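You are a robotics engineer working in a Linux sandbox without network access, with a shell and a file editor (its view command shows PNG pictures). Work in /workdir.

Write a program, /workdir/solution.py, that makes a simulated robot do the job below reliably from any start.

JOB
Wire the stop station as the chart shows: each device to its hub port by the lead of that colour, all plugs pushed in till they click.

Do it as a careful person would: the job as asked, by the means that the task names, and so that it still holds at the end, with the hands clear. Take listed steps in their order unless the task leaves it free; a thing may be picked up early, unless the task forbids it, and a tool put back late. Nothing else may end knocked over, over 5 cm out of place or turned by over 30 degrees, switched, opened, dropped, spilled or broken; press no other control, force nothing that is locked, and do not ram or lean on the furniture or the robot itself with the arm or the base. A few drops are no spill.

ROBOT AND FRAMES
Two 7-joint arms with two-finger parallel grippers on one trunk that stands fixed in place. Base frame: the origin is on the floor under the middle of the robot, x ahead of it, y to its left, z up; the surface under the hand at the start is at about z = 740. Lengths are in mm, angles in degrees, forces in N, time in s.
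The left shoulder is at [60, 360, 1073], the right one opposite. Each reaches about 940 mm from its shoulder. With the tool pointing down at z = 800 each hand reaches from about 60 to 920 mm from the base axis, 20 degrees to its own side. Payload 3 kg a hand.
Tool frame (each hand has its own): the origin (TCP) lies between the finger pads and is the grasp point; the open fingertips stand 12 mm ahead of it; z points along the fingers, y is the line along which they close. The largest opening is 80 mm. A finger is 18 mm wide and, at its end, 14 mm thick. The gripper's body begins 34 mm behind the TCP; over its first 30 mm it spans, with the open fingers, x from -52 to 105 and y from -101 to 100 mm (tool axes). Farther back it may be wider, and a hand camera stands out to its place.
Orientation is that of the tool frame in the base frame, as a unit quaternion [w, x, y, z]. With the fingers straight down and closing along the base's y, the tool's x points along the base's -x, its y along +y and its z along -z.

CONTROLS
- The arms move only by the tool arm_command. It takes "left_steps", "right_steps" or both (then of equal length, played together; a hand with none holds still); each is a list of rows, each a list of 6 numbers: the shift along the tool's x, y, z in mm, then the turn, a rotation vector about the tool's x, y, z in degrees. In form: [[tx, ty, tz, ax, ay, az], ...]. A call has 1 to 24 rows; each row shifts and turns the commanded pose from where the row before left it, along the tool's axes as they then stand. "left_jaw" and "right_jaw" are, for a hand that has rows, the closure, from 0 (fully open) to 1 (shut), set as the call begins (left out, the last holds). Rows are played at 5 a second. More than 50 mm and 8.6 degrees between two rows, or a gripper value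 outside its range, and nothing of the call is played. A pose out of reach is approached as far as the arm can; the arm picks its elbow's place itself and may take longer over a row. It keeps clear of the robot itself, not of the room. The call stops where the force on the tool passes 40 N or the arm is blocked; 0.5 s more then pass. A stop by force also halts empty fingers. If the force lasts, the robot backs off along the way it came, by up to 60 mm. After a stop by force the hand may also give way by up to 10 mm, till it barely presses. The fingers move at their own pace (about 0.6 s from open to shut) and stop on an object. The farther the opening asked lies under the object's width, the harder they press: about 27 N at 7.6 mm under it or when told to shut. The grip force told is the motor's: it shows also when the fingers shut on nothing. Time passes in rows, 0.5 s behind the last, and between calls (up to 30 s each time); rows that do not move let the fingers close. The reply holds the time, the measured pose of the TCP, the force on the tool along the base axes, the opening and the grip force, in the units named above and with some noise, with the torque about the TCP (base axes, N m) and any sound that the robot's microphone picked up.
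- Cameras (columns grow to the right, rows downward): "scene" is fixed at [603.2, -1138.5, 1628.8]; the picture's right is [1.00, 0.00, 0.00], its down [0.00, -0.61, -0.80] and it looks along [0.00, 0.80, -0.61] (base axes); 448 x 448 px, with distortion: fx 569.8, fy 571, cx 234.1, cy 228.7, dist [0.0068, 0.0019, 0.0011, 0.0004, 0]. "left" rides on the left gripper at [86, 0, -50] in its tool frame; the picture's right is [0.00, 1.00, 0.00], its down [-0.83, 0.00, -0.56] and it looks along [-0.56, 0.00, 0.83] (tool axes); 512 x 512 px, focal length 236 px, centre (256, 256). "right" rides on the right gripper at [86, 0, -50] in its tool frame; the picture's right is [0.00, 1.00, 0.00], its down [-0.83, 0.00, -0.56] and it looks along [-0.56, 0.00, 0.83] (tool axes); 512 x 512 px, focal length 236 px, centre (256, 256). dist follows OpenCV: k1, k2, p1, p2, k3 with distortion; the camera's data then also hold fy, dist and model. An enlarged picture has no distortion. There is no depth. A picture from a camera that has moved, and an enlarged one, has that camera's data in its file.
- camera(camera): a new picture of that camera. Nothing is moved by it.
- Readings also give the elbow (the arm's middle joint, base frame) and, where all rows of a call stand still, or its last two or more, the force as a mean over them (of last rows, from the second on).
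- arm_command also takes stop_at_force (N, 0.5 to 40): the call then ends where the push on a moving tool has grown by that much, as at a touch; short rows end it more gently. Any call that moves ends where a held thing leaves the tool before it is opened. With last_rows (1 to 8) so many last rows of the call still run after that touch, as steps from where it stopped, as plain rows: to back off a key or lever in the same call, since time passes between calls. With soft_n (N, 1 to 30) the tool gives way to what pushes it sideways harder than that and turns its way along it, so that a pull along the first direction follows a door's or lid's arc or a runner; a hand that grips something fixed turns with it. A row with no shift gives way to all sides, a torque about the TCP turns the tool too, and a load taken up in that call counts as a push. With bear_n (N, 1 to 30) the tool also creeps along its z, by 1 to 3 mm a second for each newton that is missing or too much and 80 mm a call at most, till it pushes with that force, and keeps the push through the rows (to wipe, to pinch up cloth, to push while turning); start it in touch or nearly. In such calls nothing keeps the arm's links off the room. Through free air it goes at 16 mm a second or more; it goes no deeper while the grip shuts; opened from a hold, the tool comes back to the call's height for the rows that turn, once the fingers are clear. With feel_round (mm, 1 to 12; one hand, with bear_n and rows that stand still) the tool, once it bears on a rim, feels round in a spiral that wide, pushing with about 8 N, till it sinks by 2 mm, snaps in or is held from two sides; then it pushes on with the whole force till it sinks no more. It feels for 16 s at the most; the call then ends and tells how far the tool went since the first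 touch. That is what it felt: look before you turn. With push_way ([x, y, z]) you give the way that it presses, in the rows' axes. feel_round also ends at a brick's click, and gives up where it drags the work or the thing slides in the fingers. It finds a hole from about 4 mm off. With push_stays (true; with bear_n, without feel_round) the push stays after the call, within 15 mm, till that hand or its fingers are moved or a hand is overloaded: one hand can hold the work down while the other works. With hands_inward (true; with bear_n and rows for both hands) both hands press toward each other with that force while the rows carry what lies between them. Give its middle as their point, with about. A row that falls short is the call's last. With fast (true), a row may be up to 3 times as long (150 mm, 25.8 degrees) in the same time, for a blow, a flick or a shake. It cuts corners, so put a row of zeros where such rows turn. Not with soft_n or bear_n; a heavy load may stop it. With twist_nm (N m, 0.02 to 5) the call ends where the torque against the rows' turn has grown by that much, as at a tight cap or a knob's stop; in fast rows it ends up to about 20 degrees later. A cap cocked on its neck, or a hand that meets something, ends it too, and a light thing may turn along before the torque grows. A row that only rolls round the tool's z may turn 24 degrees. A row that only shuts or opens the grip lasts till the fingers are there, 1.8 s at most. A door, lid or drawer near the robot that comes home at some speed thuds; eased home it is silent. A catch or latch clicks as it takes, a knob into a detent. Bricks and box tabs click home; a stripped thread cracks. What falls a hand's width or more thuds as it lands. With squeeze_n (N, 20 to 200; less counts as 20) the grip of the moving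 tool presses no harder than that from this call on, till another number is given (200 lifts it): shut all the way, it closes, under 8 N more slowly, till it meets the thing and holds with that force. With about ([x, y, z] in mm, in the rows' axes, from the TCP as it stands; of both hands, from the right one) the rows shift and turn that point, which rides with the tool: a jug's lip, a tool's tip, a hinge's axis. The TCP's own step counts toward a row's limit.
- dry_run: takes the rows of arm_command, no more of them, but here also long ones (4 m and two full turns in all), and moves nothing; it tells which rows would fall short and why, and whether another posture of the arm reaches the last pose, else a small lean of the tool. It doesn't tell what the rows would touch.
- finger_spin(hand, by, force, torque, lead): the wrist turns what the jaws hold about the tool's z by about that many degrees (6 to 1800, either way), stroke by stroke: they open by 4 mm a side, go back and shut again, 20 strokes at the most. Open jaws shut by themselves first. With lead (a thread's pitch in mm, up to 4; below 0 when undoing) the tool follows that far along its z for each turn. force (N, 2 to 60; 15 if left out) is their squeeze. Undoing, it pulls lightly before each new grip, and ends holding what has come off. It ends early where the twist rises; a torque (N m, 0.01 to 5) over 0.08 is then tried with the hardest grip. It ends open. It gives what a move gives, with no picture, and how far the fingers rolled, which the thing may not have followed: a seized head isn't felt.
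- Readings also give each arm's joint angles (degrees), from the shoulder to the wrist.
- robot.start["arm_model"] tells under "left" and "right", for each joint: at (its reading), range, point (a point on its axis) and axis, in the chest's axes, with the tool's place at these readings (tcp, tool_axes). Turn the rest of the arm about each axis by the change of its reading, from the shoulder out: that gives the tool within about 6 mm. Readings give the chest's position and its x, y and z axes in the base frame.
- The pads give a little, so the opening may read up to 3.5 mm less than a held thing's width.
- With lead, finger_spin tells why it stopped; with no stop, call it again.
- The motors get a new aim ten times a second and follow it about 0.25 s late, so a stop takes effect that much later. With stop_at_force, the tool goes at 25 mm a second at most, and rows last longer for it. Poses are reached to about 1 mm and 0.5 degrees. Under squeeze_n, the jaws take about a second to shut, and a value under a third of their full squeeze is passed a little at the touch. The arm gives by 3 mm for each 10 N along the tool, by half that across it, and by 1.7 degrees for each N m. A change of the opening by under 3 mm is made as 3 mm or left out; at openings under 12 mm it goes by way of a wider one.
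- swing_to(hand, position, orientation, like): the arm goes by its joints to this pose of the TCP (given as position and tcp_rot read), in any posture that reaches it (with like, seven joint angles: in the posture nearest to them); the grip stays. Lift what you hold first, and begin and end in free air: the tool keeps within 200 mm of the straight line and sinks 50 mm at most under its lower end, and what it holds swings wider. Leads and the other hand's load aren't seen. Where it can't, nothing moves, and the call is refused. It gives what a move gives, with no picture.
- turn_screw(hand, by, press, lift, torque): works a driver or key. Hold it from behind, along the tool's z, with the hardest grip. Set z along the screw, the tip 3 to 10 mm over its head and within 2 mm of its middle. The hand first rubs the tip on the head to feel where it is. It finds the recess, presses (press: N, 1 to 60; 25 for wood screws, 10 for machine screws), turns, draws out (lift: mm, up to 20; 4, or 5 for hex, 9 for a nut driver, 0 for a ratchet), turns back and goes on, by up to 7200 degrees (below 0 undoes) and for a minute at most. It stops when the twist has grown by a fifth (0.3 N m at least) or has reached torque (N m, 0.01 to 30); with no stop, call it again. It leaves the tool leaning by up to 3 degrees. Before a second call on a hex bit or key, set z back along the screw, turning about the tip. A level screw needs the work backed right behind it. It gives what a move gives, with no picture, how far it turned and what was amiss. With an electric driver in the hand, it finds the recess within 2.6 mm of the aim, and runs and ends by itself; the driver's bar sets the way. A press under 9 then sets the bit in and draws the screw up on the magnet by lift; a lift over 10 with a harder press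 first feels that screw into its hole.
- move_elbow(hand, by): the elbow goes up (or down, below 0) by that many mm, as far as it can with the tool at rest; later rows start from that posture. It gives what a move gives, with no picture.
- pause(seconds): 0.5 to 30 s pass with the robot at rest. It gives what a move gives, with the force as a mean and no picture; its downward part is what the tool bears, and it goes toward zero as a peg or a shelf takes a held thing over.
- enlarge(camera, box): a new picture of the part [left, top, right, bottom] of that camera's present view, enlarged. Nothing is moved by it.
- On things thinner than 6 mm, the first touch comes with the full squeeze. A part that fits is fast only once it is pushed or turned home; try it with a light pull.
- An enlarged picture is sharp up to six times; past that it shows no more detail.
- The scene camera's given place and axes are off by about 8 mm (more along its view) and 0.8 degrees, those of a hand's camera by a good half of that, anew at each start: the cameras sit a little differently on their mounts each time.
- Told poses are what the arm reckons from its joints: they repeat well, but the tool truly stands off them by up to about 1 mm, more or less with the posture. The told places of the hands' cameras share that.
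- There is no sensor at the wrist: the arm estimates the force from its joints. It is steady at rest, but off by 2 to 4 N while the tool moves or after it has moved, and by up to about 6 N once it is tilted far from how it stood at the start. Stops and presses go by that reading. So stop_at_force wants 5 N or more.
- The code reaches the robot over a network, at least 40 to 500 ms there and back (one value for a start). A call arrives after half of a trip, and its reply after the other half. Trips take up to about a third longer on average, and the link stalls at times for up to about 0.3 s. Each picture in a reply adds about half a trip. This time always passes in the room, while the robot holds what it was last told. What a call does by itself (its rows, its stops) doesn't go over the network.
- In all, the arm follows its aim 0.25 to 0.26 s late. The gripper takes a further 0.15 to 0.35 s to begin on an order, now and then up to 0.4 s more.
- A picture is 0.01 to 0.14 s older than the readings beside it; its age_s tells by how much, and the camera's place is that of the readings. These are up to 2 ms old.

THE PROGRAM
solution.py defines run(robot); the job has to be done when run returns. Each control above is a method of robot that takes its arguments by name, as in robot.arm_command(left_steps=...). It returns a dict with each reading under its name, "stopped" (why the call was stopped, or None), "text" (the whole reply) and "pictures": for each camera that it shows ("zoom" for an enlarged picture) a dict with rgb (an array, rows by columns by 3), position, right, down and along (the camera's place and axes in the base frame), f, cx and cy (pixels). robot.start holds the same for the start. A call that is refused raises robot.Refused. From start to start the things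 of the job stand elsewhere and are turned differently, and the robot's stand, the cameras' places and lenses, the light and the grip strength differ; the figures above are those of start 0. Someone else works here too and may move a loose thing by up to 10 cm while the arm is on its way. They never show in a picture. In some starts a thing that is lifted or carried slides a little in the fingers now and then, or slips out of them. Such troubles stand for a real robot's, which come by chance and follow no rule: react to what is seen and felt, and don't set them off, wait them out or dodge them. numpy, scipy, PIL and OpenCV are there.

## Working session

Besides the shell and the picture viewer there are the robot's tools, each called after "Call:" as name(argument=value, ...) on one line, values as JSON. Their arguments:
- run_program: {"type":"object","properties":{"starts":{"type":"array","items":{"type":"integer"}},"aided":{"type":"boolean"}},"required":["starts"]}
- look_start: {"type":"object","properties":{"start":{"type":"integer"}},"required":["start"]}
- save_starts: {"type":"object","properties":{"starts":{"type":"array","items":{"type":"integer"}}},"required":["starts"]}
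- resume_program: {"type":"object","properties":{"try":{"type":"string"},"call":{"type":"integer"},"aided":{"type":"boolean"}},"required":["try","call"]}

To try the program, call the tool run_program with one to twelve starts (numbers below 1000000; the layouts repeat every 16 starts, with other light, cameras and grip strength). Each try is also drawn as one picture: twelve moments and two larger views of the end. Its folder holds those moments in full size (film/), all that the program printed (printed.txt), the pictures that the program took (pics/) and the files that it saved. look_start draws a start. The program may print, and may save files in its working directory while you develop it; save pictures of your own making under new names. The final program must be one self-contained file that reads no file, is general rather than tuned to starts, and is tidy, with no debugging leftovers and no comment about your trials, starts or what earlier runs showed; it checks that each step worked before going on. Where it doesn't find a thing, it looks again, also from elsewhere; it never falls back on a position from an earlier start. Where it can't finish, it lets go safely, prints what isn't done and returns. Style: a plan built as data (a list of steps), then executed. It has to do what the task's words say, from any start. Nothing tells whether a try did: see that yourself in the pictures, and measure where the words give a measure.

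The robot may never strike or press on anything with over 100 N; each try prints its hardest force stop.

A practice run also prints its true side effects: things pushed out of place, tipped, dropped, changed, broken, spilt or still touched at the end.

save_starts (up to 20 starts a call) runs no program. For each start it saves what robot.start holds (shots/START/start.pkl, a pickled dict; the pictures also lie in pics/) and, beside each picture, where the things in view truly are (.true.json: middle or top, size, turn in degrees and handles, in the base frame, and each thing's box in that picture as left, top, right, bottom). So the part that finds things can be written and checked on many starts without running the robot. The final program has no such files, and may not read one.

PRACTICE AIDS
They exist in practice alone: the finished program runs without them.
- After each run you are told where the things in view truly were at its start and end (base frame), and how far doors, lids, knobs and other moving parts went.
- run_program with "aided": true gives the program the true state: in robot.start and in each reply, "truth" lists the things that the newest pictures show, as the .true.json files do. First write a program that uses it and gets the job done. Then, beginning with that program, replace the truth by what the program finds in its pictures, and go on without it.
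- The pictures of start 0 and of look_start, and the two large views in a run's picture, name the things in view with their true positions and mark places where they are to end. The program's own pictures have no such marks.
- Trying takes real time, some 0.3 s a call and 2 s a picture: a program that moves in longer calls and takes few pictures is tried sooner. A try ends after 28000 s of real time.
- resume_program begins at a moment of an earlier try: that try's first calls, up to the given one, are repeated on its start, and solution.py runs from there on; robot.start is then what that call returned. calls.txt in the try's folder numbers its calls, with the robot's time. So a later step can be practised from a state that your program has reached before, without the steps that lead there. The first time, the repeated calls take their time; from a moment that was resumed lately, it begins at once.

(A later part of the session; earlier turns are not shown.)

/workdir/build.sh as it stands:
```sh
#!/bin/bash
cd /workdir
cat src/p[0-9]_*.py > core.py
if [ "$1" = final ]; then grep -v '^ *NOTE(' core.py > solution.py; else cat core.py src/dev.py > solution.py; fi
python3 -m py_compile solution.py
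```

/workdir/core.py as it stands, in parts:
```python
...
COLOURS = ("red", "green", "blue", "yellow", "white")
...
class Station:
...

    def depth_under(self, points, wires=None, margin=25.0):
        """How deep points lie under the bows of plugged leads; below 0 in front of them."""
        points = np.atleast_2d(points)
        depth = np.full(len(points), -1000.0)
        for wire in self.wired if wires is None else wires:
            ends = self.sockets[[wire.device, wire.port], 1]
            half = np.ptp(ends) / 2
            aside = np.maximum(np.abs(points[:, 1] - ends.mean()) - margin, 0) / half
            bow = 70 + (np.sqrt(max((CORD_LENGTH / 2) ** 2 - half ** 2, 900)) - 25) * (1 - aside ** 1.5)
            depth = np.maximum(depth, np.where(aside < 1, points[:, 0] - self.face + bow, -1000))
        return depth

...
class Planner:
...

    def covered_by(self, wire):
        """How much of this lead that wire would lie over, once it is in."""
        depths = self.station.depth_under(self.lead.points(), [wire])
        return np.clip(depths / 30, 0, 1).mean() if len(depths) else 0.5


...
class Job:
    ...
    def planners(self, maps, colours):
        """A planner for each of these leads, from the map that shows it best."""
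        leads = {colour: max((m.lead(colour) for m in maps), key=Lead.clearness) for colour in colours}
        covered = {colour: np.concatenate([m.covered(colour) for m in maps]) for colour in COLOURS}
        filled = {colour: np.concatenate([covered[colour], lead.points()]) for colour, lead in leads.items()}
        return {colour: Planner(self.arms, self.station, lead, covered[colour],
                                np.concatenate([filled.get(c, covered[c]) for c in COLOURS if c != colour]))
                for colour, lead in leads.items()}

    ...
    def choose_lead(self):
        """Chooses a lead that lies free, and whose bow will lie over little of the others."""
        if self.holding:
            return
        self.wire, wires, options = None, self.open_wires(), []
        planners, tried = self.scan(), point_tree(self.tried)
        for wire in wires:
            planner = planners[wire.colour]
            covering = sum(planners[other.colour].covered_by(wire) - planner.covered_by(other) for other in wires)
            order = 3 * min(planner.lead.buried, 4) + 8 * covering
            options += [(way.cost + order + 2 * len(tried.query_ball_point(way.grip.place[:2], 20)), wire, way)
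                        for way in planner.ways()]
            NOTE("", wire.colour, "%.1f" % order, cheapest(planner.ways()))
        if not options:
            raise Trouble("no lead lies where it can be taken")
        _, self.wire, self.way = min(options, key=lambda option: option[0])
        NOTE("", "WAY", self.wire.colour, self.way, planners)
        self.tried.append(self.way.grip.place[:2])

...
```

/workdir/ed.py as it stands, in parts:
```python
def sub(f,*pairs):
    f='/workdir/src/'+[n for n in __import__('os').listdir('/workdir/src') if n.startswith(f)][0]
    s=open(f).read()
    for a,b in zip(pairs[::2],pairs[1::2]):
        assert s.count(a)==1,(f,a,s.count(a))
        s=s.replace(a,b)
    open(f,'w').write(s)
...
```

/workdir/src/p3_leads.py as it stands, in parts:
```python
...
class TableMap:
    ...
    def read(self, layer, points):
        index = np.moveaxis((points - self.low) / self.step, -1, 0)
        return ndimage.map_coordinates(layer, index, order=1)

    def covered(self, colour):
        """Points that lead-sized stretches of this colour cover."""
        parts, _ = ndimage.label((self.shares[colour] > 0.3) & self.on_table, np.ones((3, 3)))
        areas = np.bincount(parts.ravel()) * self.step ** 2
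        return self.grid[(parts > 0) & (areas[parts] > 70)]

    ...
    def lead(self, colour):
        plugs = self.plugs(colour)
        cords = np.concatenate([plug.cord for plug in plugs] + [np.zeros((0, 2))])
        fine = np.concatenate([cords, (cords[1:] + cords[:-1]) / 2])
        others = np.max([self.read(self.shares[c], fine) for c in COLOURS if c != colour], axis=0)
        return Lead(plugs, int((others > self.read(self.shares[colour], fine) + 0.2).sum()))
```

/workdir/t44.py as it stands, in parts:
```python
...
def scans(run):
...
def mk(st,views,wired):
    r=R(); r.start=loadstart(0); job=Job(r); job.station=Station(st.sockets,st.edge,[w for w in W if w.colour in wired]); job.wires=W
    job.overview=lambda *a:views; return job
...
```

```bash
cd /workdir && cat src/p0_head.py src/p3_leads.py src/p5_arms.py
```

```text
"""Wires the stop station as its chart shows.

The hand cameras find the sockets by their labels and read the chart. One hand
lifts a lead by one of its plugs, the other takes the plug that then hangs
below it, and both are pushed in till they click.
"""
from contextlib import suppress
from dataclasses import dataclass, field
from functools import cache
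from itertools import product

import cv2
import numpy as np
from scipy import ndimage, optimize
from scipy.linalg import block_diag
from scipy.spatial import cKDTree
from scipy.spatial.transform import Rotation
from scipy.stats import qmc

HANDS = ("left", "right")
SIDE = {"left": 1, "right": -1}
OTHER = {"left": "right", "right": "left"}
COLOURS = ("red", "green", "blue", "yellow", "white")

# The bench and the parts, in mm.
TABLE = 740.0
SOCKET_HEIGHT = 45.0
SOCKET_OFFSETS = np.array([240.0, 165, 80, 40, 0, -40, -80, -165, -240, -315])
IS_PORT = np.abs(SOCKET_OFFSETS) < 100
LABEL_RISE = np.where(IS_PORT, 27.0, 28.2)      # from a socket up to the middle of its label
LABEL_SIZES = np.where(IS_PORT[:, None], [18.0, 20.0], [46.0, 25.0])
HOUSING_RISE = np.where(IS_PORT, 43.0, 59.0)    # from a socket up to where a hand's brow clears its housing
PLUG_RADIUS = 7.5
PLUG_HALF = 30.0
BODY_FRONT, NUT_FRONT = 10.0, 19.0              # along a plug, from its middle
PLUG_PROFILE = ([-30.1, -30, -19.1, -19, 19, 19.1, 29.5, 29.6], [2.5, 3.5, 4.5, 7.5, 7.5, 5, 5, 0])
# A plug's edges: from and to along it, radius, from and to in degrees round it from the side that faces
# the camera, and how far the way across the edge leans toward the nose.
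HELD_EDGES = ((-29.7, -29.7, 2.5, 0, 100, 0), (-19, -19, 4.5, 0, 90, 0), (-18.5, -18.5, 7.5, 0, 160, 0),
              (10, 10, 7.2, 0, 65, 0), (19, 19, 7.4, 0, 65, 0))
RIM_EDGES = ((-18.5, -18.5, 7.5, 95, 155, 0),)
BODY_EDGES = ((-17, 8, 7.45, 88, 88, 0), (-18.5, -18.5, 7.5, 95, 135, -0.5), (10, 10, 7.2, 0, 70, 1))
HANGING_EDGES = BODY_EDGES + ((12, 18, 7.4, 88, 88, 0), (19, 19, 7.4, 0, 70, 1), (29.5, 29.5, 5, 0, 80, 1))
CORD_RADIUS = 2.5
CORD_LENGTH = 375.0
CORD_STEP = 5.0

# A lead's colour as a multiple of the table's, and how well a plug must match its pattern.
TINTS = {"red": (1.57, 0.25, 0.20), "green": (0.33, 1.23, 0.52),
         "blue": (0.25, 0.67, 1.44), "yellow": (1.95, 1.47, 0.19)}
WHITE_WARMTH = 1.14             # the white lead's red over its blue
PLUG_MATCH, HELD_MATCH, HANGING_MATCH = 0.62, 0.62, 0.7

# Cells of a chart's row: left and right in lengths of its bar, top and bottom in rows.
NAME_BOX, DIGIT_BOX = (-0.83, 0.01, -0.6, 0.14), (1.04, 1.28, -0.7, 0.26)

# The hands.
FINGER_LINE = 0.29              # tangent of the angle from a hand camera's axis to the fingertips
CORD_GRIP = TABLE + 13.4        # height of the TCP with the fingertips just off the table
PITCH = 20.0                    # a hand leans back by this much to hold a level plug
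PLUG_IN_HAND = np.array([9.0, 0.0, -8.0])       # the plug's middle from the TCP: ahead, left, up
PADS = np.array([[0, 45.1, 2.4], [0, -45.1, 2.4]])      # the middles of the open pads, as the camera sees them
PLUG_BOX = [186, 275, 326, 415]                 # the part of a hand's picture that shows its plug
BROW = np.array([-35.0, 0.0, -45.0])            # the point of a hand that comes nearest to a housing
HANDS_APART = 245.0             # the least distance of two upright hands side by side
STRETCH = (330.0, 797.0)        # least and most from the shoulder to the wrist
ELBOW_OUT = [-76, 47, 104, 129, -48, 73, 52]    # a posture that keeps the wrists bent and apart
WRIST = 207.0                   # from the TCP back to the wrist
WIDE_OPEN, PLUG_OPENING, CORD_OPENING, SHUT = 80.0, 29.0, 20.0, 0.0
HAND_BALLS = np.array([[0, y, z, 24] for y in (-80, -40, 0, 40, 80) for z in (-55, -85)]
                      + [[0, 0, z, 55] for z in (-135, -180, -225)] + [[95, 0, -62, 22], [-30, 0, -62, 22]]
                      + [[0, y, -18, 15] for y in (-25, 0, 25)], float)

# A lead that hangs from a hand.
PLUG_HANG = np.array([76.0, 0.0, 366.0])        # from the hanging plug's middle to that of a level, held one
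CORD_HANG = np.array([46.0, 0.0, 376.0])        # the same to a hand that pinches the cord at its very end
LONGEST_TAIL = 190.0            # a cord is pinched no farther than this from a plug
CATCH_BACK, CATCH_HEIGHT = 215.0, TABLE + 135.0         # where the plug hangs: back from the rail, and how high
CATCH_YAW = 60.0                # the hand that takes it comes from this far to its own side
CATCH_LOOKS = ((100, 1), (60, 2), (45, 3))      # how far before the plug it stops, and how many looks must agree
CATCH_SLANTS = ((-22, -20), (30, 20))           # least and most that it slants: away from itself, and aside
HANGING_BOX = [126, 95, 386, 355]               # the part of a hand's picture that shows the plug before it
DOWN = np.array([0.0, 0.0, -1.0])

PUSHES = ((24, 5), (28, 8), (30, 11))           # for each go at a socket: the force, and the width of the search

# Where the hands go to look. The first look of all is at the far side of the bench.
STRAIGHT_AHEAD = (780.0, -20.0)
# Back from the rail, aside of its middle, height.
OVERVIEWS = ((240, 20, 300), (200, -40, 280), (220, 70, 250))
# Back from the rail, each hand's distance from its middle, height, yaw, pitch, roll.
SURVEY_POSES = ((185, 150, 170, -5, 30, 0), (100, 190, 160, -30, 0, 0),
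                (60, 150, 105, 0, 15, 0), (110, 190, 125, 10, 25, 15))
INSPECTIONS = ((120, 150, 200, 0, 10, 0), (90, 200, 230, -20, 0, 0))


class Trouble(Exception):
    """A step did not work out."""


def heading(yaw):
    return np.array([np.cos(np.radians(yaw)), np.sin(np.radians(yaw))])


def bearing(vector):
    return np.degrees(np.arctan2(vector[..., 1], vector[..., 0]))


def wrap(angle, period=360.0):
    return (angle + period / 2) % period - period / 2


def turned(vectors, angle):
    return vectors @ np.array([heading(angle), heading(angle + 90)])


def at_height(xy, z):
    xy = np.asarray(xy, float)
    return np.concatenate([xy, np.full(xy.shape[:-1] + (1,), float(z))], -1)


def correlation(samples, pattern):
    samples = samples - samples.mean(-1, keepdims=True)
    pattern = pattern - pattern.mean()
    return samples @ pattern / (np.linalg.norm(samples, axis=-1) * np.linalg.norm(pattern) + 1e-6)


def point_tree(points):
    """For distances to these points on the table, of which there may be none."""
    return cKDTree(np.vstack([np.reshape(points, (-1, 2)), [[-1000, 0]]]))


# ---------------------------------------------------------------- pictures

class View:
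    """A picture with its camera; `mount` corrects the camera's told pose."""

    def __init__(self, picture, hand, mount):
        self.rgb = np.asarray(picture["rgb"], np.float32)
        self.hand = hand
        self.focal = float(picture["f"])
        self.centre = np.array([picture["cx"], picture["cy"]], float) - 0.5
        self.told_place = np.array(picture["position"], float)
        self.told_axes = np.array([picture[k] for k in ("right", "down", "along")], float)
        self.correct(mount)

    def correct(self, mount):
        self.place = self.told_place + mount[:3] @ self.told_axes
        self.axes = Rotation.from_rotvec(mount[3:], degrees=True).as_matrix() @ self.told_axes

    def project(self, points):
        local = (np.asarray(points, float) - self.place) @ self.axes.T
        return self.centre + self.focal * local[..., :2] / np.maximum(local[..., 2:], 1e-3)

    def rays(self, pixels):
        return at_height((np.asarray(pixels, float) - self.centre) / self.focal, 1.0) @ self.axes

    def clear_of_fingers(self, points):
        local = (points - self.place) @ self.axes.T
        return local[..., 1] < FINGER_LINE * local[..., 2]

    def sample(self, points, image=None):
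        """The picture at a grid of points in space, and where it shows them."""
        pixels = self.project(points).astype(np.float32)
        shown = ((pixels > 1) & (pixels < len(self.rgb) - 2)).all(-1)
        image = self.rgb if image is None else image
        return cv2.remap(image, pixels, None, cv2.INTER_LINEAR, borderMode=cv2.BORDER_REPLICATE), shown


def upright_grid(x, ys, zs):
    z, y = np.meshgrid(zs, ys, indexing="ij")
    return np.stack([np.full_like(y, x), y, z], -1)


# ---------------------------------------------------------------- leads on the table

@dataclass
class Plug:
    """A plug on the table: its middle, and the way its nose points."""
    place: np.ndarray
    yaw: float
    score: float = 1.0
    cord: np.ndarray = None     # points CORD_STEP apart, from the plug's tail on

    def points(self):
        return self.place + turned(np.array(list(product(range(-25, 31, 5), (-4, 4)))), self.yaw)


@dataclass
class Lead:
    """What is seen of a loose lead."""
    plugs: list
    buried: int                 # how many points of its cord lie under another lead

    def points(self):
        return np.concatenate([np.zeros((0, 2))] + [part for p in self.plugs for part in (p.points(), p.cord)])

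    def clearness(self):
        return sum(2 + plug.score + len(plug.cord) / 100 for plug in self.plugs)


def colour_shares(ratio):
    """How much of each pixel each lead colour fills, from its ratio to the table."""
    chroma = ratio - ratio.mean(-1, keepdims=True)
    hue = hue_of(ratio)
    shares = {}
    for colour, tint in TINTS.items():
        pure = np.array(tint) - np.mean(tint)
        alike = np.clip((24 - np.abs(wrap(hue - hue_of(tint)))) / 8, 0, 1)
        shares[colour] = np.clip(chroma @ pure / (pure @ pure), 0, 1) * alike
    grey = np.clip((0.36 - np.ptp(ratio, axis=-1) / ratio.max(-1)) / 0.1, 0, 1)
    bright = np.clip((ratio.min(-1) - 1.08) / 0.6, 0, 1)
    warm = np.clip((ratio[..., 0] / ratio[..., 2] - 1.05) / 0.08, 0, 1) * np.clip((ratio.min(-1) - 0.7) / 0.4, 0, 1)
    shares["white"] = np.minimum(bright + 0.5 * warm, 1) * grey
    return shares


def plug_pattern(cells, camera):
    """Where a plug shows its colour and where its black nose in the table's map.

    The cells and the camera are given from the plug's middle: along, across, up.
    """
    rays = at_height(cells, CORD_RADIUS - PLUG_RADIUS) - camera
    colour = np.zeros(cells.shape[:-1], np.float32)
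    black = np.zeros_like(colour)
    for height in np.linspace(-PLUG_RADIUS, PLUG_RADIUS, 21):
        probe = camera + rays * (height - camera[2]) / rays[..., 2:]
        along = probe[..., 0]
        solid = np.hypot(probe[..., 1], height) < np.interp(along, *PLUG_PROFILE)
        colour[solid] = (along < BODY_FRONT)[solid]
        black[solid] = (along > NUT_FRONT)[solid]
    return [cv2.GaussianBlur(layer, (0, 0), 0.8).ravel() for layer in (colour, black)]


def shows_plug(view, socket, colour):
    """Whether a plug of this colour is seen standing in a socket."""
    def sample(xs, ys, z):
        return view.sample(at_height(np.stack(np.meshgrid(socket[0] + xs, socket[1] + ys), -1), z))

    plug, shown = sample(np.arange(-34, -11.0), np.arange(-3, 4.0), socket[2] + 3)
    table, seen = sample(np.arange(-260, -60.0, 4), np.arange(-200, 200.0, 4), TABLE)
    return shown.all() and colour_shares((plug + 2) / (np.median(table[seen], axis=0) + 2))[colour].mean() > 0.3


class TableMap:
    """The table from above in one view: the share of each lead colour in each cell."""

    def __init__(self, view, station, low, high, step):
        self.low, self.step, self.camera = np.array(low, float), step, view.place
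        self.grid = np.stack(np.meshgrid(*(np.arange(a, b, step) for a, b in zip(low, high)),
                                         indexing="ij"), -1)
        cells = at_height(self.grid, TABLE + CORD_RADIUS)
        rgb, shown = view.sample(cells)
        shown &= ~station.hides(view.place, cells) & view.clear_of_fingers(cells)
        if not shown.any():
            raise Trouble("the table is not in view")
        usual = np.median(rgb[shown], axis=0)
        bare = shown & (np.ptp(rgb / usual, axis=-1) < 0.35)
        small = cv2.resize(np.where(bare[..., None], rgb, usual), None, fx=step / 3, fy=step / 3,
                           interpolation=cv2.INTER_AREA)
        ground = cv2.resize(cv2.medianBlur(small.astype(np.uint8), 27), rgb.shape[1::-1])
        ratio = np.where(shown[..., None], (rgb + 2) / (ground + 2.0), 1).astype(np.float32)
        ratio = cv2.GaussianBlur(ratio, (0, 0), 0.6 / step)
        self.on_table = self.grid[..., 0] > station.edge
        self.shares = colour_shares(ratio)
        self.black = np.clip((0.7 - ratio.max(-1)) / 0.4, 0, 1)

    def read(self, layer, points):
        index = np.moveaxis((points - self.low) / self.step, -1, 0)
        return ndimage.map_coordinates(layer, index, order=1)

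    def covered(self, colour):
        """Points that lead-sized stretches of this colour cover."""
        parts, _ = ndimage.label((self.shares[colour] > 0.3) & self.on_table, np.ones((3, 3)))
        areas = np.bincount(parts.ravel()) * self.step ** 2
        return self.grid[(parts > 0) & (areas[parts] > 70)]

    def fit_plug(self, colour, place):
        """The best match of a plug near a place."""
        cells = np.stack(np.meshgrid(np.arange(-36, 45, 1.5), np.arange(-18, 18.1, 1.5), indexing="ij"), -1)
        along, across = cells.reshape(-1, 2).T

        def score(poses, wanted):
            poses = np.atleast_2d(poses)
            ahead = heading(poses[:, 2]).T[:, None]
            points = poses[:, None, :2] + along[:, None] * ahead + across[:, None] * ahead[..., ::-1] * [-1, 1]
            return (0.8 * correlation(self.read(self.shares[colour], points), wanted[0])
                    + 0.2 * correlation(self.read(self.black, points), wanted[1]))

        poses = np.array([[*(place + shift * heading(yaw) + aside * heading(yaw + 90)), yaw]
                          for yaw in range(0, 360, 12) for shift in (-3, 3, 9, 15) for aside in (-3, 0, 3)])
        pose = poses[score(poses, plug_pattern(cells, np.array([0, 0, 1000.0]))).argmax()]
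        camera = at_height(turned(self.camera[:2] - pose[:2], -pose[2]), self.camera[2] - TABLE - PLUG_RADIUS)
        wanted = plug_pattern(cells, camera)
        best = optimize.minimize(lambda p: -score(p, wanted)[0], pose, method="Nelder-Mead", options=dict(
            initial_simplex=pose + np.vstack([np.zeros(3), np.diag([3, 3, 6])]), xatol=0.1, fatol=1e-3))
        return Plug(best.x[:2], wrap(best.x[2]), -best.fun)

    def plugs(self, colour):
        """The plugs of one colour, the clearest first, each with its cord."""
        size = 2 * round(4.5 / self.step) + 1
        thick = cv2.erode((self.shares[colour] * self.on_table).astype(np.float32),
                          cv2.getStructuringElement(cv2.MORPH_ELLIPSE, (size, size)))
        thick = cv2.GaussianBlur(thick, (0, 0), 2.5 / self.step)
        found = []
        for _ in range(6):
            if thick.max() < 0.3:
                break
            place = self.grid[np.unravel_index(thick.argmax(), thick.shape)]
            plug = self.fit_plug(colour, place)
            offset = self.grid - plug.place
            thick[(np.abs(offset @ heading(plug.yaw) + 5) < 22) & (np.abs(offset @ heading(plug.yaw + 90)) < 10)] = 0
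            thick[np.linalg.norm(self.grid - place, axis=-1) < 8] = 0
            if plug.score > PLUG_MATCH and all(np.linalg.norm(plug.place - p.place) > 11 for p in found):
                plug.cord = self.follow_cord(colour, plug)
                found.append(plug)
        return sorted(found, key=lambda plug: -plug.score)[:2]

    def follow_cord(self, colour, plug):
        """The smoothest track along the cord from a plug to past its middle, or as far as it is seen."""
        turns = np.arange(-21, 22, 3.5)
        tracks, ways = np.array([[plug.place - PLUG_HALF * heading(plug.yaw)]]), np.array([plug.yaw + 180])
        scores, gaps = np.zeros(1), np.zeros(1)
        best_score, best = 0.0, tracks[0]
        while len(tracks) and tracks.shape[1] * CORD_STEP < 0.58 * CORD_LENGTH:
            parents, turn = np.repeat(np.arange(len(ways)), len(turns)), np.tile(turns, len(ways))
            ways = ways[parents] + turn
            points = tracks[parents, -1] + CORD_STEP * heading(ways).T
            share = self.read(self.shares[colour], points)
            scores = scores[parents] + np.minimum(share / 0.45, 1) + 0.05 * share - 0.5 * (turn / 16) ** 2
            gaps = np.where(share > 0.2, 0, gaps[parents] + 1)
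            order = np.flatnonzero(gaps < 6)
            order = order[np.argsort(-scores[order])]
            states = np.round(np.column_stack([points / 1.5, ways / 3.5])[order])
            keep = order[np.sort(np.unique(states, axis=0, return_index=True)[1])[:150]]
            tracks = np.concatenate([tracks[parents[keep]], points[keep, None]], axis=1)
            ways, scores, gaps = ways[keep], scores[keep], gaps[keep]
            if len(keep) and scores[0] > best_score + 0.3:
                best_score, best = scores[0], tracks[0]
        return best

    def lead(self, colour):
        plugs = self.plugs(colour)
        cords = np.concatenate([plug.cord for plug in plugs] + [np.zeros((0, 2))])
        fine = np.concatenate([cords, (cords[1:] + cords[:-1]) / 2])
        others = np.max([self.read(self.shares[c], fine) for c in COLOURS if c != colour], axis=0)
        return Lead(plugs, int((others > self.read(self.shares[colour], fine) + 0.2).sum()))


# ---------------------------------------------------------------- the arms

class Arms:
    """Moves the hands to poses in the base frame and takes their pictures."""

    def __init__(self, robot):
        self.robot, self.state = robot, robot.start
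        self.mounts = {hand: np.zeros(6) for hand in HANDS}
        self.shoulders = {hand: np.add(robot.start["chest position"], robot.start["arm_model"][hand]["point"][1])
                          for hand in HANDS}

    def pose(self, hand):
        w, x, y, z = self.state[hand + "_tcp_rot"]
        return Pose(np.array(self.state[hand + "_position"], float), Rotation.from_quat([x, y, z, w]).as_matrix())

    def width(self, hand):
        return self.state[hand + "_width"]

    def holds(self, hand, radius):
        return max(1, 2 * radius - 3.5) < self.width(hand) < 2 * radius + 2

    def wrist_turn(self, hand, pose):
        """The way from the shoulder to a pose, and how far outward from it the hand is turned there."""
        way = bearing(pose.place - self.shoulders[hand])
        return way, wrap(SIDE[hand] * (pose.yaw() - way) + 55) - 55

    def spare_reach(self, hand, pose):
        """How far the arm stays from the ends of its reach, and its wrist from the ends of its turn."""
        stretch = np.linalg.norm(pose.place - self.shoulders[hand] - WRIST * pose.axes[:, 2])
        _, outward = self.wrist_turn(hand, pose)
        return min(STRETCH[1] - stretch, stretch - STRETCH[0], 3 * (0.115 * stretch - 4 - outward), 3 * (225 + outward))

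    def within_reach(self, hand, pose):
        """The pose, shifted level toward or away from the shoulder as far as the arm's reach asks for."""
        wrist = pose.place - self.shoulders[hand] - WRIST * pose.axes[:, 2]
        least, most = np.sqrt(np.maximum(np.add(STRETCH, [25, -25]) ** 2 - wrist[2] ** 2, 0))
        level = np.linalg.norm(wrist[:2])
        return pose.moved(*wrist[:2] * (np.clip(level, least, most) / level - 1), 0)

    def look(self, hand, box=None):
        reply = self.robot.camera(camera=hand) if box is None else self.robot.enlarge(camera=hand, box=box)
        return View(next(iter(reply["pictures"].values())), hand, self.mounts[hand])

    def call(self, control, **options):
        try:
            self.state = getattr(self.robot, control)(**options)
        except self.robot.Refused as refusal:
            raise Trouble(f"a move was refused: {refusal}") from refusal
        return self.state

    def command(self, rows, openings=None, **options):
        options.update({hand + "_steps": np.asarray(steps, float).tolist() for hand, steps in rows.items()})
        options.update({hand + "_jaw": 1 - opening / WIDE_OPEN for hand, opening in (openings or {}).items()})
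        return self.call("arm_command", **options)

    def put_elbows_out(self):
        """Brings arms whose posture has drifted back to the usual one; the hands end where they are."""
        for hand in HANDS:
            if np.abs(np.subtract(self.state[hand + "_joint angles"], ELBOW_OUT)[[2, 4]]).max() > 14:
                self.call("swing_to", hand=hand, position=self.state[hand + "_position"],
                          orientation=self.state[hand + "_tcp_rot"], like=ELBOW_OUT)

    def set_opening(self, hand, opening):
        self.command({hand: np.zeros((1, 6))}, {hand: opening})

    def rows_along(self, paths, pace):
        """Rows that ease the hands together through their lists of poses, the way round that the wrists can turn."""
        def coordinates(hand, pose):
            way, outward = self.wrist_turn(hand, pose)
            return [*pose.place, *pose.lean()[:2], way + SIDE[hand] * outward]

        knots = np.array([[coordinates(hand, pose) for pose in [self.pose(hand)] + path]
                          for hand, path in paths.items()])
        shifts, turns = np.linalg.norm(np.split(np.diff(knots, axis=1), 2, axis=-1), axis=-1)
        lengths = np.maximum(shifts / pace, turns / 7.6)
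        marks = np.concatenate([[0], np.cumsum(lengths.max(0) + 1e-6)])
        even = np.linspace(0, 1, int(np.ceil(1.3 * marks[-1])) + 1)
        done = marks[-1] * (even + np.sin(np.pi / 2 * even) ** 2) / 2
        rows = {}
        for hand, columns in zip(paths, knots.swapaxes(1, 2)):
            track = np.transpose([np.interp(done, marks, column) for column in columns])
            turn = (Rotation.from_rotvec(at_height(track[:, 3:5], 0), degrees=True)
                    * Rotation.from_euler("ZY", np.column_stack([track[:, 5], np.full(len(done), 180)]), degrees=True))
            rows[hand] = np.hstack([turn[:-1].inv().apply(np.diff(track[:, :3], axis=0)),
                                    (turn[:-1].inv() * turn[1:]).as_rotvec(degrees=True)])
        return rows

    def move(self, goals, openings=None, pace=49.0, **options):
        """Takes each hand to a pose or through a list of poses, by at most `pace` mm a row."""
        paths = {hand: goal if isinstance(goal, list) else [goal] for hand, goal in goals.items()}
        rows = self.rows_along(paths, pace)
        for first in range(0, len(next(iter(rows.values()))), 24):
            stopped = self.command({h: rows[h][first:first + 24] for h in rows}, openings, **options)["stopped"]
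            if stopped:
                raise Trouble(stopped)
        for hand, path in paths.items():
            if np.linalg.norm(self.pose(hand).place - path[-1].place) > 8:
                raise Trouble(f"the {hand} hand did not arrive")

    def rise(self, height):
        """Brings hands that are lower up to a height."""
        poses = {hand: self.pose(hand) for hand in HANDS}
        goals = {hand: self.within_reach(hand, pose.at_height(height)) for hand, pose in poses.items()
                 if pose.place[2] < height - 10}
        if goals:
            self.move(goals)

    def lower(self, hand, pose):
        """Brings the hand down to a pose, the last stretch gently."""
        self.move({hand: pose.moved(0, 0, 17)}, pace=20.0)
        self.move({hand: pose}, pace=3.0, stop_at_force=15)

    def let_go(self, hand):
        """Opens the fingers a little and draws them back along their length."""
        self.set_opening(hand, max(PLUG_OPENING - 3, self.width(hand)))
        pose = self.pose(hand)
        self.move({hand: pose.moved(*(-70 * pose.axes[:, 2]))}, pace=30.0)
```

```bash
cd /workdir && cat t44.py && cat src/dev.py && cat ed.py sm.py && ls runs
```

```text
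exec(open('lg.py').read())
import glob,re
from util import load as loadstart
class R: pass
W=[Wire("yellow", 0, 3), Wire("green", 1, 5), Wire("red", 7, 2), Wire("blue", 8, 4), Wire("white", 9, 6)]
def scans(run):
    L,st=load(run); C=[l for l in L if 'choose' in l['tag']]
    tr=open('runs/%s_start%s/trace.txt'%tuple(run.split('.'))).read().split('\n')
    done={}; n=0; col=None; wired=[]
    for i,l in enumerate(tr):
        m=re.match(r'(\d+) ',l)
        if m: n=int(m.group(1)); done[n]=list(wired)
        if l.startswith('  #  WAY'): col=l.split()[2]
        if l.startswith('  # inspect') and col not in wired: wired.append(col)
    for a,b in zip(C,C[1:]):
        if b['n']==a['n']+1 and a['hand']=='left' and 'camera' in [x for x in tr if x.startswith('%d '%a['n'])][0]:
            nxt=[x for x in tr[[i for i,x in enumerate(tr) if x.startswith('%d '%b['n'])][0]+1:][:1]]
            if nxt and 'TROUBLE' in nxt[0]: continue
            yield a['n'],st,[a['view'],b['view']],done[a['n']]
def mk(st,views,wired):
    r=R(); r.start=loadstart(0); job=Job(r); job.station=Station(st.sockets,st.edge,[w for w in W if w.colour in wired]); job.wires=W
    job.overview=lambda *a:views; return job
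if __name__=='__main__':
  for d in sorted(sum([glob.glob('runs/%s_start*'%a) for a in sys.argv[1:]],[])):
    run=d[5:].replace('_start','.')
    for n,st,views,wired in scans(run):
        if len(wired)<3: continue
        job=mk(st,views,wired); station=job.station
        maps=[TableMap(v,station,[station.edge-90,v.place[1]-480],[station.face+60,v.place[1]+480],1.5) for v in views]
        cols=[w.colour for w in job.open_wires()]; res={c:[] for c in cols}
        for near in (0,1):
            if near:
                mid=np.mean([v.place[1] for v in views])
                for m,s in zip(maps,(1,-1)): m.on_table=m.on_table&(s*(m.grid[...,1]-mid)>-1) if 0 else m.on_table; m.covered=(lambda m,s:lambda c:(lambda p:p[s*(p[:,1]-mid)>-60])(TableMap.covered(m,c)))(m,s)
            P=job.planners(maps,cols)
            for op in (20,14):
                CORD_OPENING=op
                for c in cols:
                    ws=[w for w in P[c].ways()]
                    f=[P[c].finger_room(w.grip,op if w.tail else PLUG_OPENING) for w in ws]
                    res[c].append('%4.1f/%2d'%(min(max(f+[-1]),30),sum(x>3 for x in f)))
        for c in cols:
            if float(res[c][0].split('/')[0])<14: print(run,n,len(wired),c,*res[c],flush=True)


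# ---- development wrapper (not part of the final program)
import pickle as _pk, time as _time, traceback as _tb
_LOG = []
_OUT = open("trace.txt", "w")
np.set_printoptions(precision=1, suppress=True, linewidth=200)


def _say(*a):
    print(*a, file=_OUT, flush=True)


def _fmt(x):
    if isinstance(x, Plug):
        return "plug(%.0f,%.0f,%.0f deg,%.2f)" % (*x.place, x.yaw, x.score)
    if isinstance(x, Way):
        return "%s %s %.1f tail %d at %s %.0f %s" % ("cord" if x.tail else "take", x.hand, x.cost, x.tail, x.grip.place[:2].round(), x.grip.yaw(), _fmt(x.plug))
    if isinstance(x, dict) and x and isinstance(next(iter(x.values())), Planner):
        return "\n" + "\n".join("      %s %s buried %d" % (c, [_fmt(p) + str(len(p.cord)) for p in pl.lead.plugs], pl.lead.buried) for c, pl in x.items())
    return str(x)


def NOTE(*a):
    _say("  #", *[_fmt(x) for x in a])
    if a and isinstance(a[0], str) and a[0]:
        _Spy.step = a[0]


_find_hanging = find_hanging


def find_hanging(view, colour, edge, near, nose):
    found = _find_hanging(view, colour, edge, near, nose)
    ps = [t for t in _LOG[-1]["truth"] or [] if t["name"].startswith(colour + " plug")]
    if ps:
        t = min(ps, key=lambda t: np.linalg.norm(t["centre"] - near))
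        _LOG[-1]["hang"] = dict(colour=colour, near=near, nose=nose, spread=60, true=t, fit=found)
        NOTE("", "HANG", view.hand, colour, np.array(t["centre"]) - near, t["tilt"], "err", found and found[0] - t["centre"], found and round(np.degrees(np.arccos(-found[1][2])) - t["tilt"]))
    return found


class _Spy:
    step = ""

    def __init__(s, r):
        s._r, s.start, s.Refused, s.n, s.state = r, r.start, r.Refused, 0, r.start
        s.truth = None

    def __getattr__(s, name):
        def call(**k):
            s.n += 1
            rep = getattr(s._r, name)(**k)
            if name in ("camera", "enlarge"):
                _LOG.append(dict(tag="%d %s" % (s.n, s.step), n=s.n, hand=k["camera"], pic=next(iter(rep["pictures"].values())), truth=rep.get("truth"),
                                 state={a: b for a, b in s.state.items() if a not in ("pictures", "arm_model")}, box=k.get("box")))
                _say(s.n, name, k["camera"])
            elif "left_position" in rep:
                s.state = rep
                for h in HANDS:
                    if h + "_steps" in k or k.get("hand") == h:
                        held = ""
                        if rep.get("truth") and 5 < rep[h + "_width"] < 20:
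                            w, x, y, z = rep[h + "_tcp_rot"]; R = (Rotation.from_quat([x, y, z, w]).as_matrix() * [-1, 1, -1]) @ Rotation.from_euler("y", PITCH, degrees=True).as_matrix()
                            for t in rep["truth"]:
                                d = np.array(t["centre"]) - rep[h + "_position"]
                                if "plug" in t["name"] and np.linalg.norm(d) < 25:
                                    held += " held %s tilt %s" % (d @ R, t.get("tilt"))
                        _say(s.n, "t", rep["t"], h[0], rep[h + "_position"], "F", rep[h + "_wrist_force"], "w", rep[h + "_width"], held, (rep["stopped"] or "")[:150], rep.get("heard", ""))
                if "out of reach" in rep["text"] or "would" in rep["text"]:
                    _say("SHORT", [l for l in rep["text"].split("\n") if "reach" in l or "would" in l], rep["left_joint angles"], rep["right_joint angles"])
            return rep
        return call


_run = run


def run(robot):
    spy = _Spy(robot)
    try:
        _run(spy)
    except Exception:
        _say(_tb.format_exc())
        raise
    finally:
        _pk.dump(_LOG, open("log.pkl", "wb"))
def sub(f,*pairs):
    f='/workdir/src/'+[n for n in __import__('os').listdir('/workdir/src') if n.startswith(f)][0]
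    s=open(f).read()
    for a,b in zip(pairs[::2],pairs[1::2]):
        assert s.count(a)==1,(f,a,s.count(a))
        s=s.replace(a,b)
    open(f,'w').write(s)
def cut(f,start,end,new):
    f='/workdir/src/'+[n for n in __import__('os').listdir('/workdir/src') if n.startswith(f)][0]
    s=open(f).read(); assert s.count(start)==1,(f,start,s.count(start))
    i=s.index(start); j=s.index(end,i+1) if end else len(s)
    open(f,'w').write(s[:i]+new+s[j:])
import sys,glob,re
for d in sorted(glob.glob('runs/%s_start*'%sys.argv[1]),key=lambda d:int(d.split('start')[1])):
    if len(sys.argv)>2 and d.split('start')[1] not in sys.argv[2:]: continue
    L=open(d+'/trace.txt').read().split('\n'); out=[]; n='0'; F=0
    for i,l in enumerate(L):
        m=re.match(r'(\d+) ',l)
        if m: n=m.group(1)
        if l.startswith('  #  WAY'):
            w=l.split(); out.append('%s:%s-%s%s(%s)'%(n,w[2],w[3][0].upper(),w[4][0],w[5] if w[3]=='take' else w[7]))
        if 'TROUBLE' in l: out.append('\n    !%s %s\n   '%(n,l[12:130]))
        if l.startswith('SHORT'): out.append('[short %s]'%n)
        if 'limit at 40' in l: out.append('[40N %s]'%n)
        if 'left the tool' in l: out.append('[left %s]'%n)
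        if 'other arm' in l: out.append('[arms %s]'%n)
        for h in ('snap','pop','thud'):
            if m and h in l[-25:]: out.append({'snap':'*'}.get(h,'[%s %s]'%(h,n)))
        if 'Traceback' in l: out.append('CRASH '+L[-3]+L[-2])
    print(d.split('_')[1],'(%d)'%(int(d.split('start')[1])%16),open(d+'/printed.txt').read().strip().split('\n')[-1][-200:].replace('\n',' | ').replace('All leads are plugged in as the chart shows.','OK'),'\n   ',' '.join(out))
002_start0
003_start0
004_start0
005_start0
006_start0
007_start0
008_start0
009_start0
009_start5
009_start9
010_start0
011_start0
011_start1
011_start10
011_start11
011_start2
011_start3
011_start4
011_start5
011_start6
011_start7
011_start8
011_start9
012_start0
013_start0
013_start14
013_start2
013_start4
014_start0
015_start1
015_start13
015_start4
015_start6
016_start1
016_start11
016_start6
017_start2
018_start0
018_start1
018_start11
018_start2
018_start4
018_start6
019_start1
019_start3
019_start6
020_start0
021_start32
021_start33
021_start34
021_start35
021_start36
021_start37
021_start38
021_start39
022_start1
023_start1
024_start1
025_start1
025_start5
026_start1
026_start5
027_start1
027_start5
028_start32
028_start33
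028_start34
028_start37
029_start40
029_start41
029_start42
029_start43
029_start44
029_start45
029_start46
029_start47
030_start46
031_start46
032_start40
033_start48
033_start49
033_start50
033_start51
033_start52
033_start53
033_start54
033_start55
033_start57
033_start59
033_start60
033_start62
034_start56
034_start58
034_start61
034_start63
034_start66
034_start68
034_start71
034_start73
034_start76
034_start78
035_start56
035_start61
035_start66
035_start71
036_start56
036_start66
036_start71
036_start76
036_start78
037_start66
037_start78
```

```bash
cd /workdir && cp -r src old/src_037 && python3 - <<'E'
from ed import *
sub('p0','from itertools import product','from itertools import permutations, product')
s=open('src/p3_leads.py').read()
s+='''

def covered_points(maps, colour):
    """Where a colour covers the table, each part as the nearest cameras see it."""
    cameras, parts = np.array([m.camera[1] for m in maps]), []
    for index, points in enumerate(m.covered(colour) for m in maps):
        aside = np.abs(points[:, 1:] - cameras)
        parts.append(points[aside[:, index] < aside.min(1) + 120])
    return np.concatenate(parts)
'''
open('src/p3_leads.py','w').write(s)
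sub('p4','''    def covered_by(self, wire):
        """How much of this lead that wire would lie over, once it is in."""
        depths = self.station.depth_under(self.lead.points(), [wire])
''','''    def covered_after(self, wires):
        """How much of this lead will lie under bows, once those wires are in too."""
        depths = self.station.depth_under(self.lead.points(), wires)
''','''    def depth_under(self, points, wires=None, margin=25.0):
        """How deep points lie under the bows of plugged leads; below 0 in front of them."""
''','''    def depth_under(self, points, more_wires=(), margin=25.0):
        """How deep points lie under the bows of plugged leads; below 0 in front of them."""
''','for wire in self.wired if wires is None else wires:','for wire in (*self.wired, *more_wires):')
sub('p6','covered = {colour: np.concatenate([m.covered(colour) for m in maps]) for colour in COLOURS}','covered = {colour: covered_points(maps, colour) for colour in COLOURS}',
'''        """Chooses a lead that lies free, and whose bow will lie over little of the others."""
''','''        """Chooses a lead that lies free, and after which no other one has to be drawn from deep under the bows."""
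''',
'''            covering = sum(planners[other.colour].covered_by(wire) - planner.covered_by(other) for other in wires)
            order = 3 * min(planner.lead.buried, 4) + 8 * covering
            options += [(way.cost + order + 2''','''            covering = min(sum(planners[w.colour].covered_after(order[:i]) ** 3 for i, w in enumerate(order))
                           for order in permutations(wires) if order[0] is wire)
            delay = 3 * min(planner.lead.buried, 4) + 15 * covering
            options += [(way.cost + delay + 2''','"%.1f" % order','"%.1f" % delay')
E
./build.sh && cat > t46.py <<'E'
exec(open('t44.py').read().split("if __name__")[0])
import time
for run in sys.argv[1:]:
    for n,st,views,wired in scans(run):
        job=mk(st,views,wired); t=time.time(); job.choose_lead()
        print(run,n,wired,'->',job.wire.colour,job.way.hand,job.way.tail,'%.1f'%job.way.cost,'%.1fs'%(time.time()-t))
E
cat lg.py | head -30; python3 t46.py 033.50 034.66 037.66 2>&1 | tail -60
```

```text
import pickle,os,sys
os.chdir('/workdir'); exec(open('core.py').read())
def NOTE(*a): pass
np.set_printoptions(precision=1,suppress=True,linewidth=200)
def load(run):
    d='runs/%s_start%s'%tuple(run.split('.'))
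    L=pickle.load(open(d+'/log.pkl','rb'))
    if not os.path.exists(d+'/cal.pkl'):
        S=[l for l in L if 'survey' in l['tag']]; S=S[:10] if len(S)%10==0 else S[-12:-2]
        V=[View(l['pic'],l['hand'],np.zeros(6)) for l in S]
        pickle.dump(calibrate(V,find_rail(V[:2]),{l['hand']:pose_of(l).of(PADS) for l in S}),open(d+'/cal.pkl','wb'))
    mounts,lab=pickle.load(open(d+'/cal.pkl','rb'))
    st=Station(lab-np.outer(LABEL_RISE,[0,0,1]),lab[:,0].mean()-342)
    for l in L:
        if l['hand']!='scene': l['view']=View(l['pic'],l['hand'],mounts[l['hand']])
    return L,st
def at(L,n): return [l for l in L if l['n']==n][0]
def pose_of(l,h=None):
    h=h or l['hand']; s=l['state']; w,x,y,z=s[h+'_tcp_rot']; return Pose(np.array(s[h+'_position']),Rotation.from_quat([x,y,z,w]).as_matrix())
def top(a): return np.ascontiguousarray(a[::-1,::-1])
033.50 29 [] -> green left 0.0 0.1 3.9s
033.50 73 ['yellow'] -> blue right 0.0 0.1 3.3s
033.50 117 ['yellow', 'red'] -> green left 0.0 0.1 2.3s
033.50 206 ['yellow', 'red', 'blue'] -> green left 0.0 0.1 1.6s
033.50 252 ['yellow', 'red', 'blue', 'green'] -> white left 140.0 5.1 0.9s
034.66 29 [] -> green left 0.0 0.1 4.0s
034.66 98 ['yellow'] -> blue right 0.0 0.0 3.0s
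034.66 169 ['yellow', 'blue'] -> green left 0.0 0.1 2.0s
034.66 234 ['yellow', 'blue', 'red'] -> green left 0.0 0.1 1.3s
034.66 302 ['yellow', 'blue', 'red', 'green'] -> white left 100.0 6.7 0.8s
034.66 316 ['yellow', 'blue', 'red', 'green'] -> white left -160.0 7.4 0.7s
034.66 329 ['yellow', 'blue', 'red', 'green'] -> white left 150.0 7.2 0.8s
034.66 335 ['yellow', 'blue', 'red', 'green'] -> white left -160.0 7.7 0.8s
034.66 340 ['yellow', 'blue', 'red', 'green'] -> white left -160.0 7.4 0.7s
034.66 345 ['yellow', 'blue', 'red', 'green'] -> white left -150.0 7.2 0.8s
034.66 351 ['yellow', 'blue', 'red', 'green'] -> white left -160.0 7.5 0.9s
034.66 356 ['yellow', 'blue', 'red', 'green'] -> white left -160.0 7.7 0.7s
034.66 361 ['yellow', 'blue', 'red', 'green'] -> white left -160.0 7.0 0.8s
034.66 367 ['yellow', 'blue', 'red', 'green'] -> white left 150.0 7.7 0.9s
037.66 29 [] -> green left 0.0 0.1 4.2s
037.66 81 ['yellow'] -> blue right 0.0 0.0 2.8s
037.66 134 ['yellow', 'red'] -> green left 0.0 0.1 2.0s
037.66 214 ['yellow', 'red', 'blue'] -> green left 0.0 0.1 1.2s
037.66 274 ['yellow', 'red', 'blue', 'green'] -> white left 120.0 7.6 0.7s
037.66 281 ['yellow', 'red', 'blue', 'green'] -> white left 120.0 7.5 0.6s
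037.66 345 ['yellow', 'red', 'blue', 'green'] -> white right 0.0 0.5 0.4s
```

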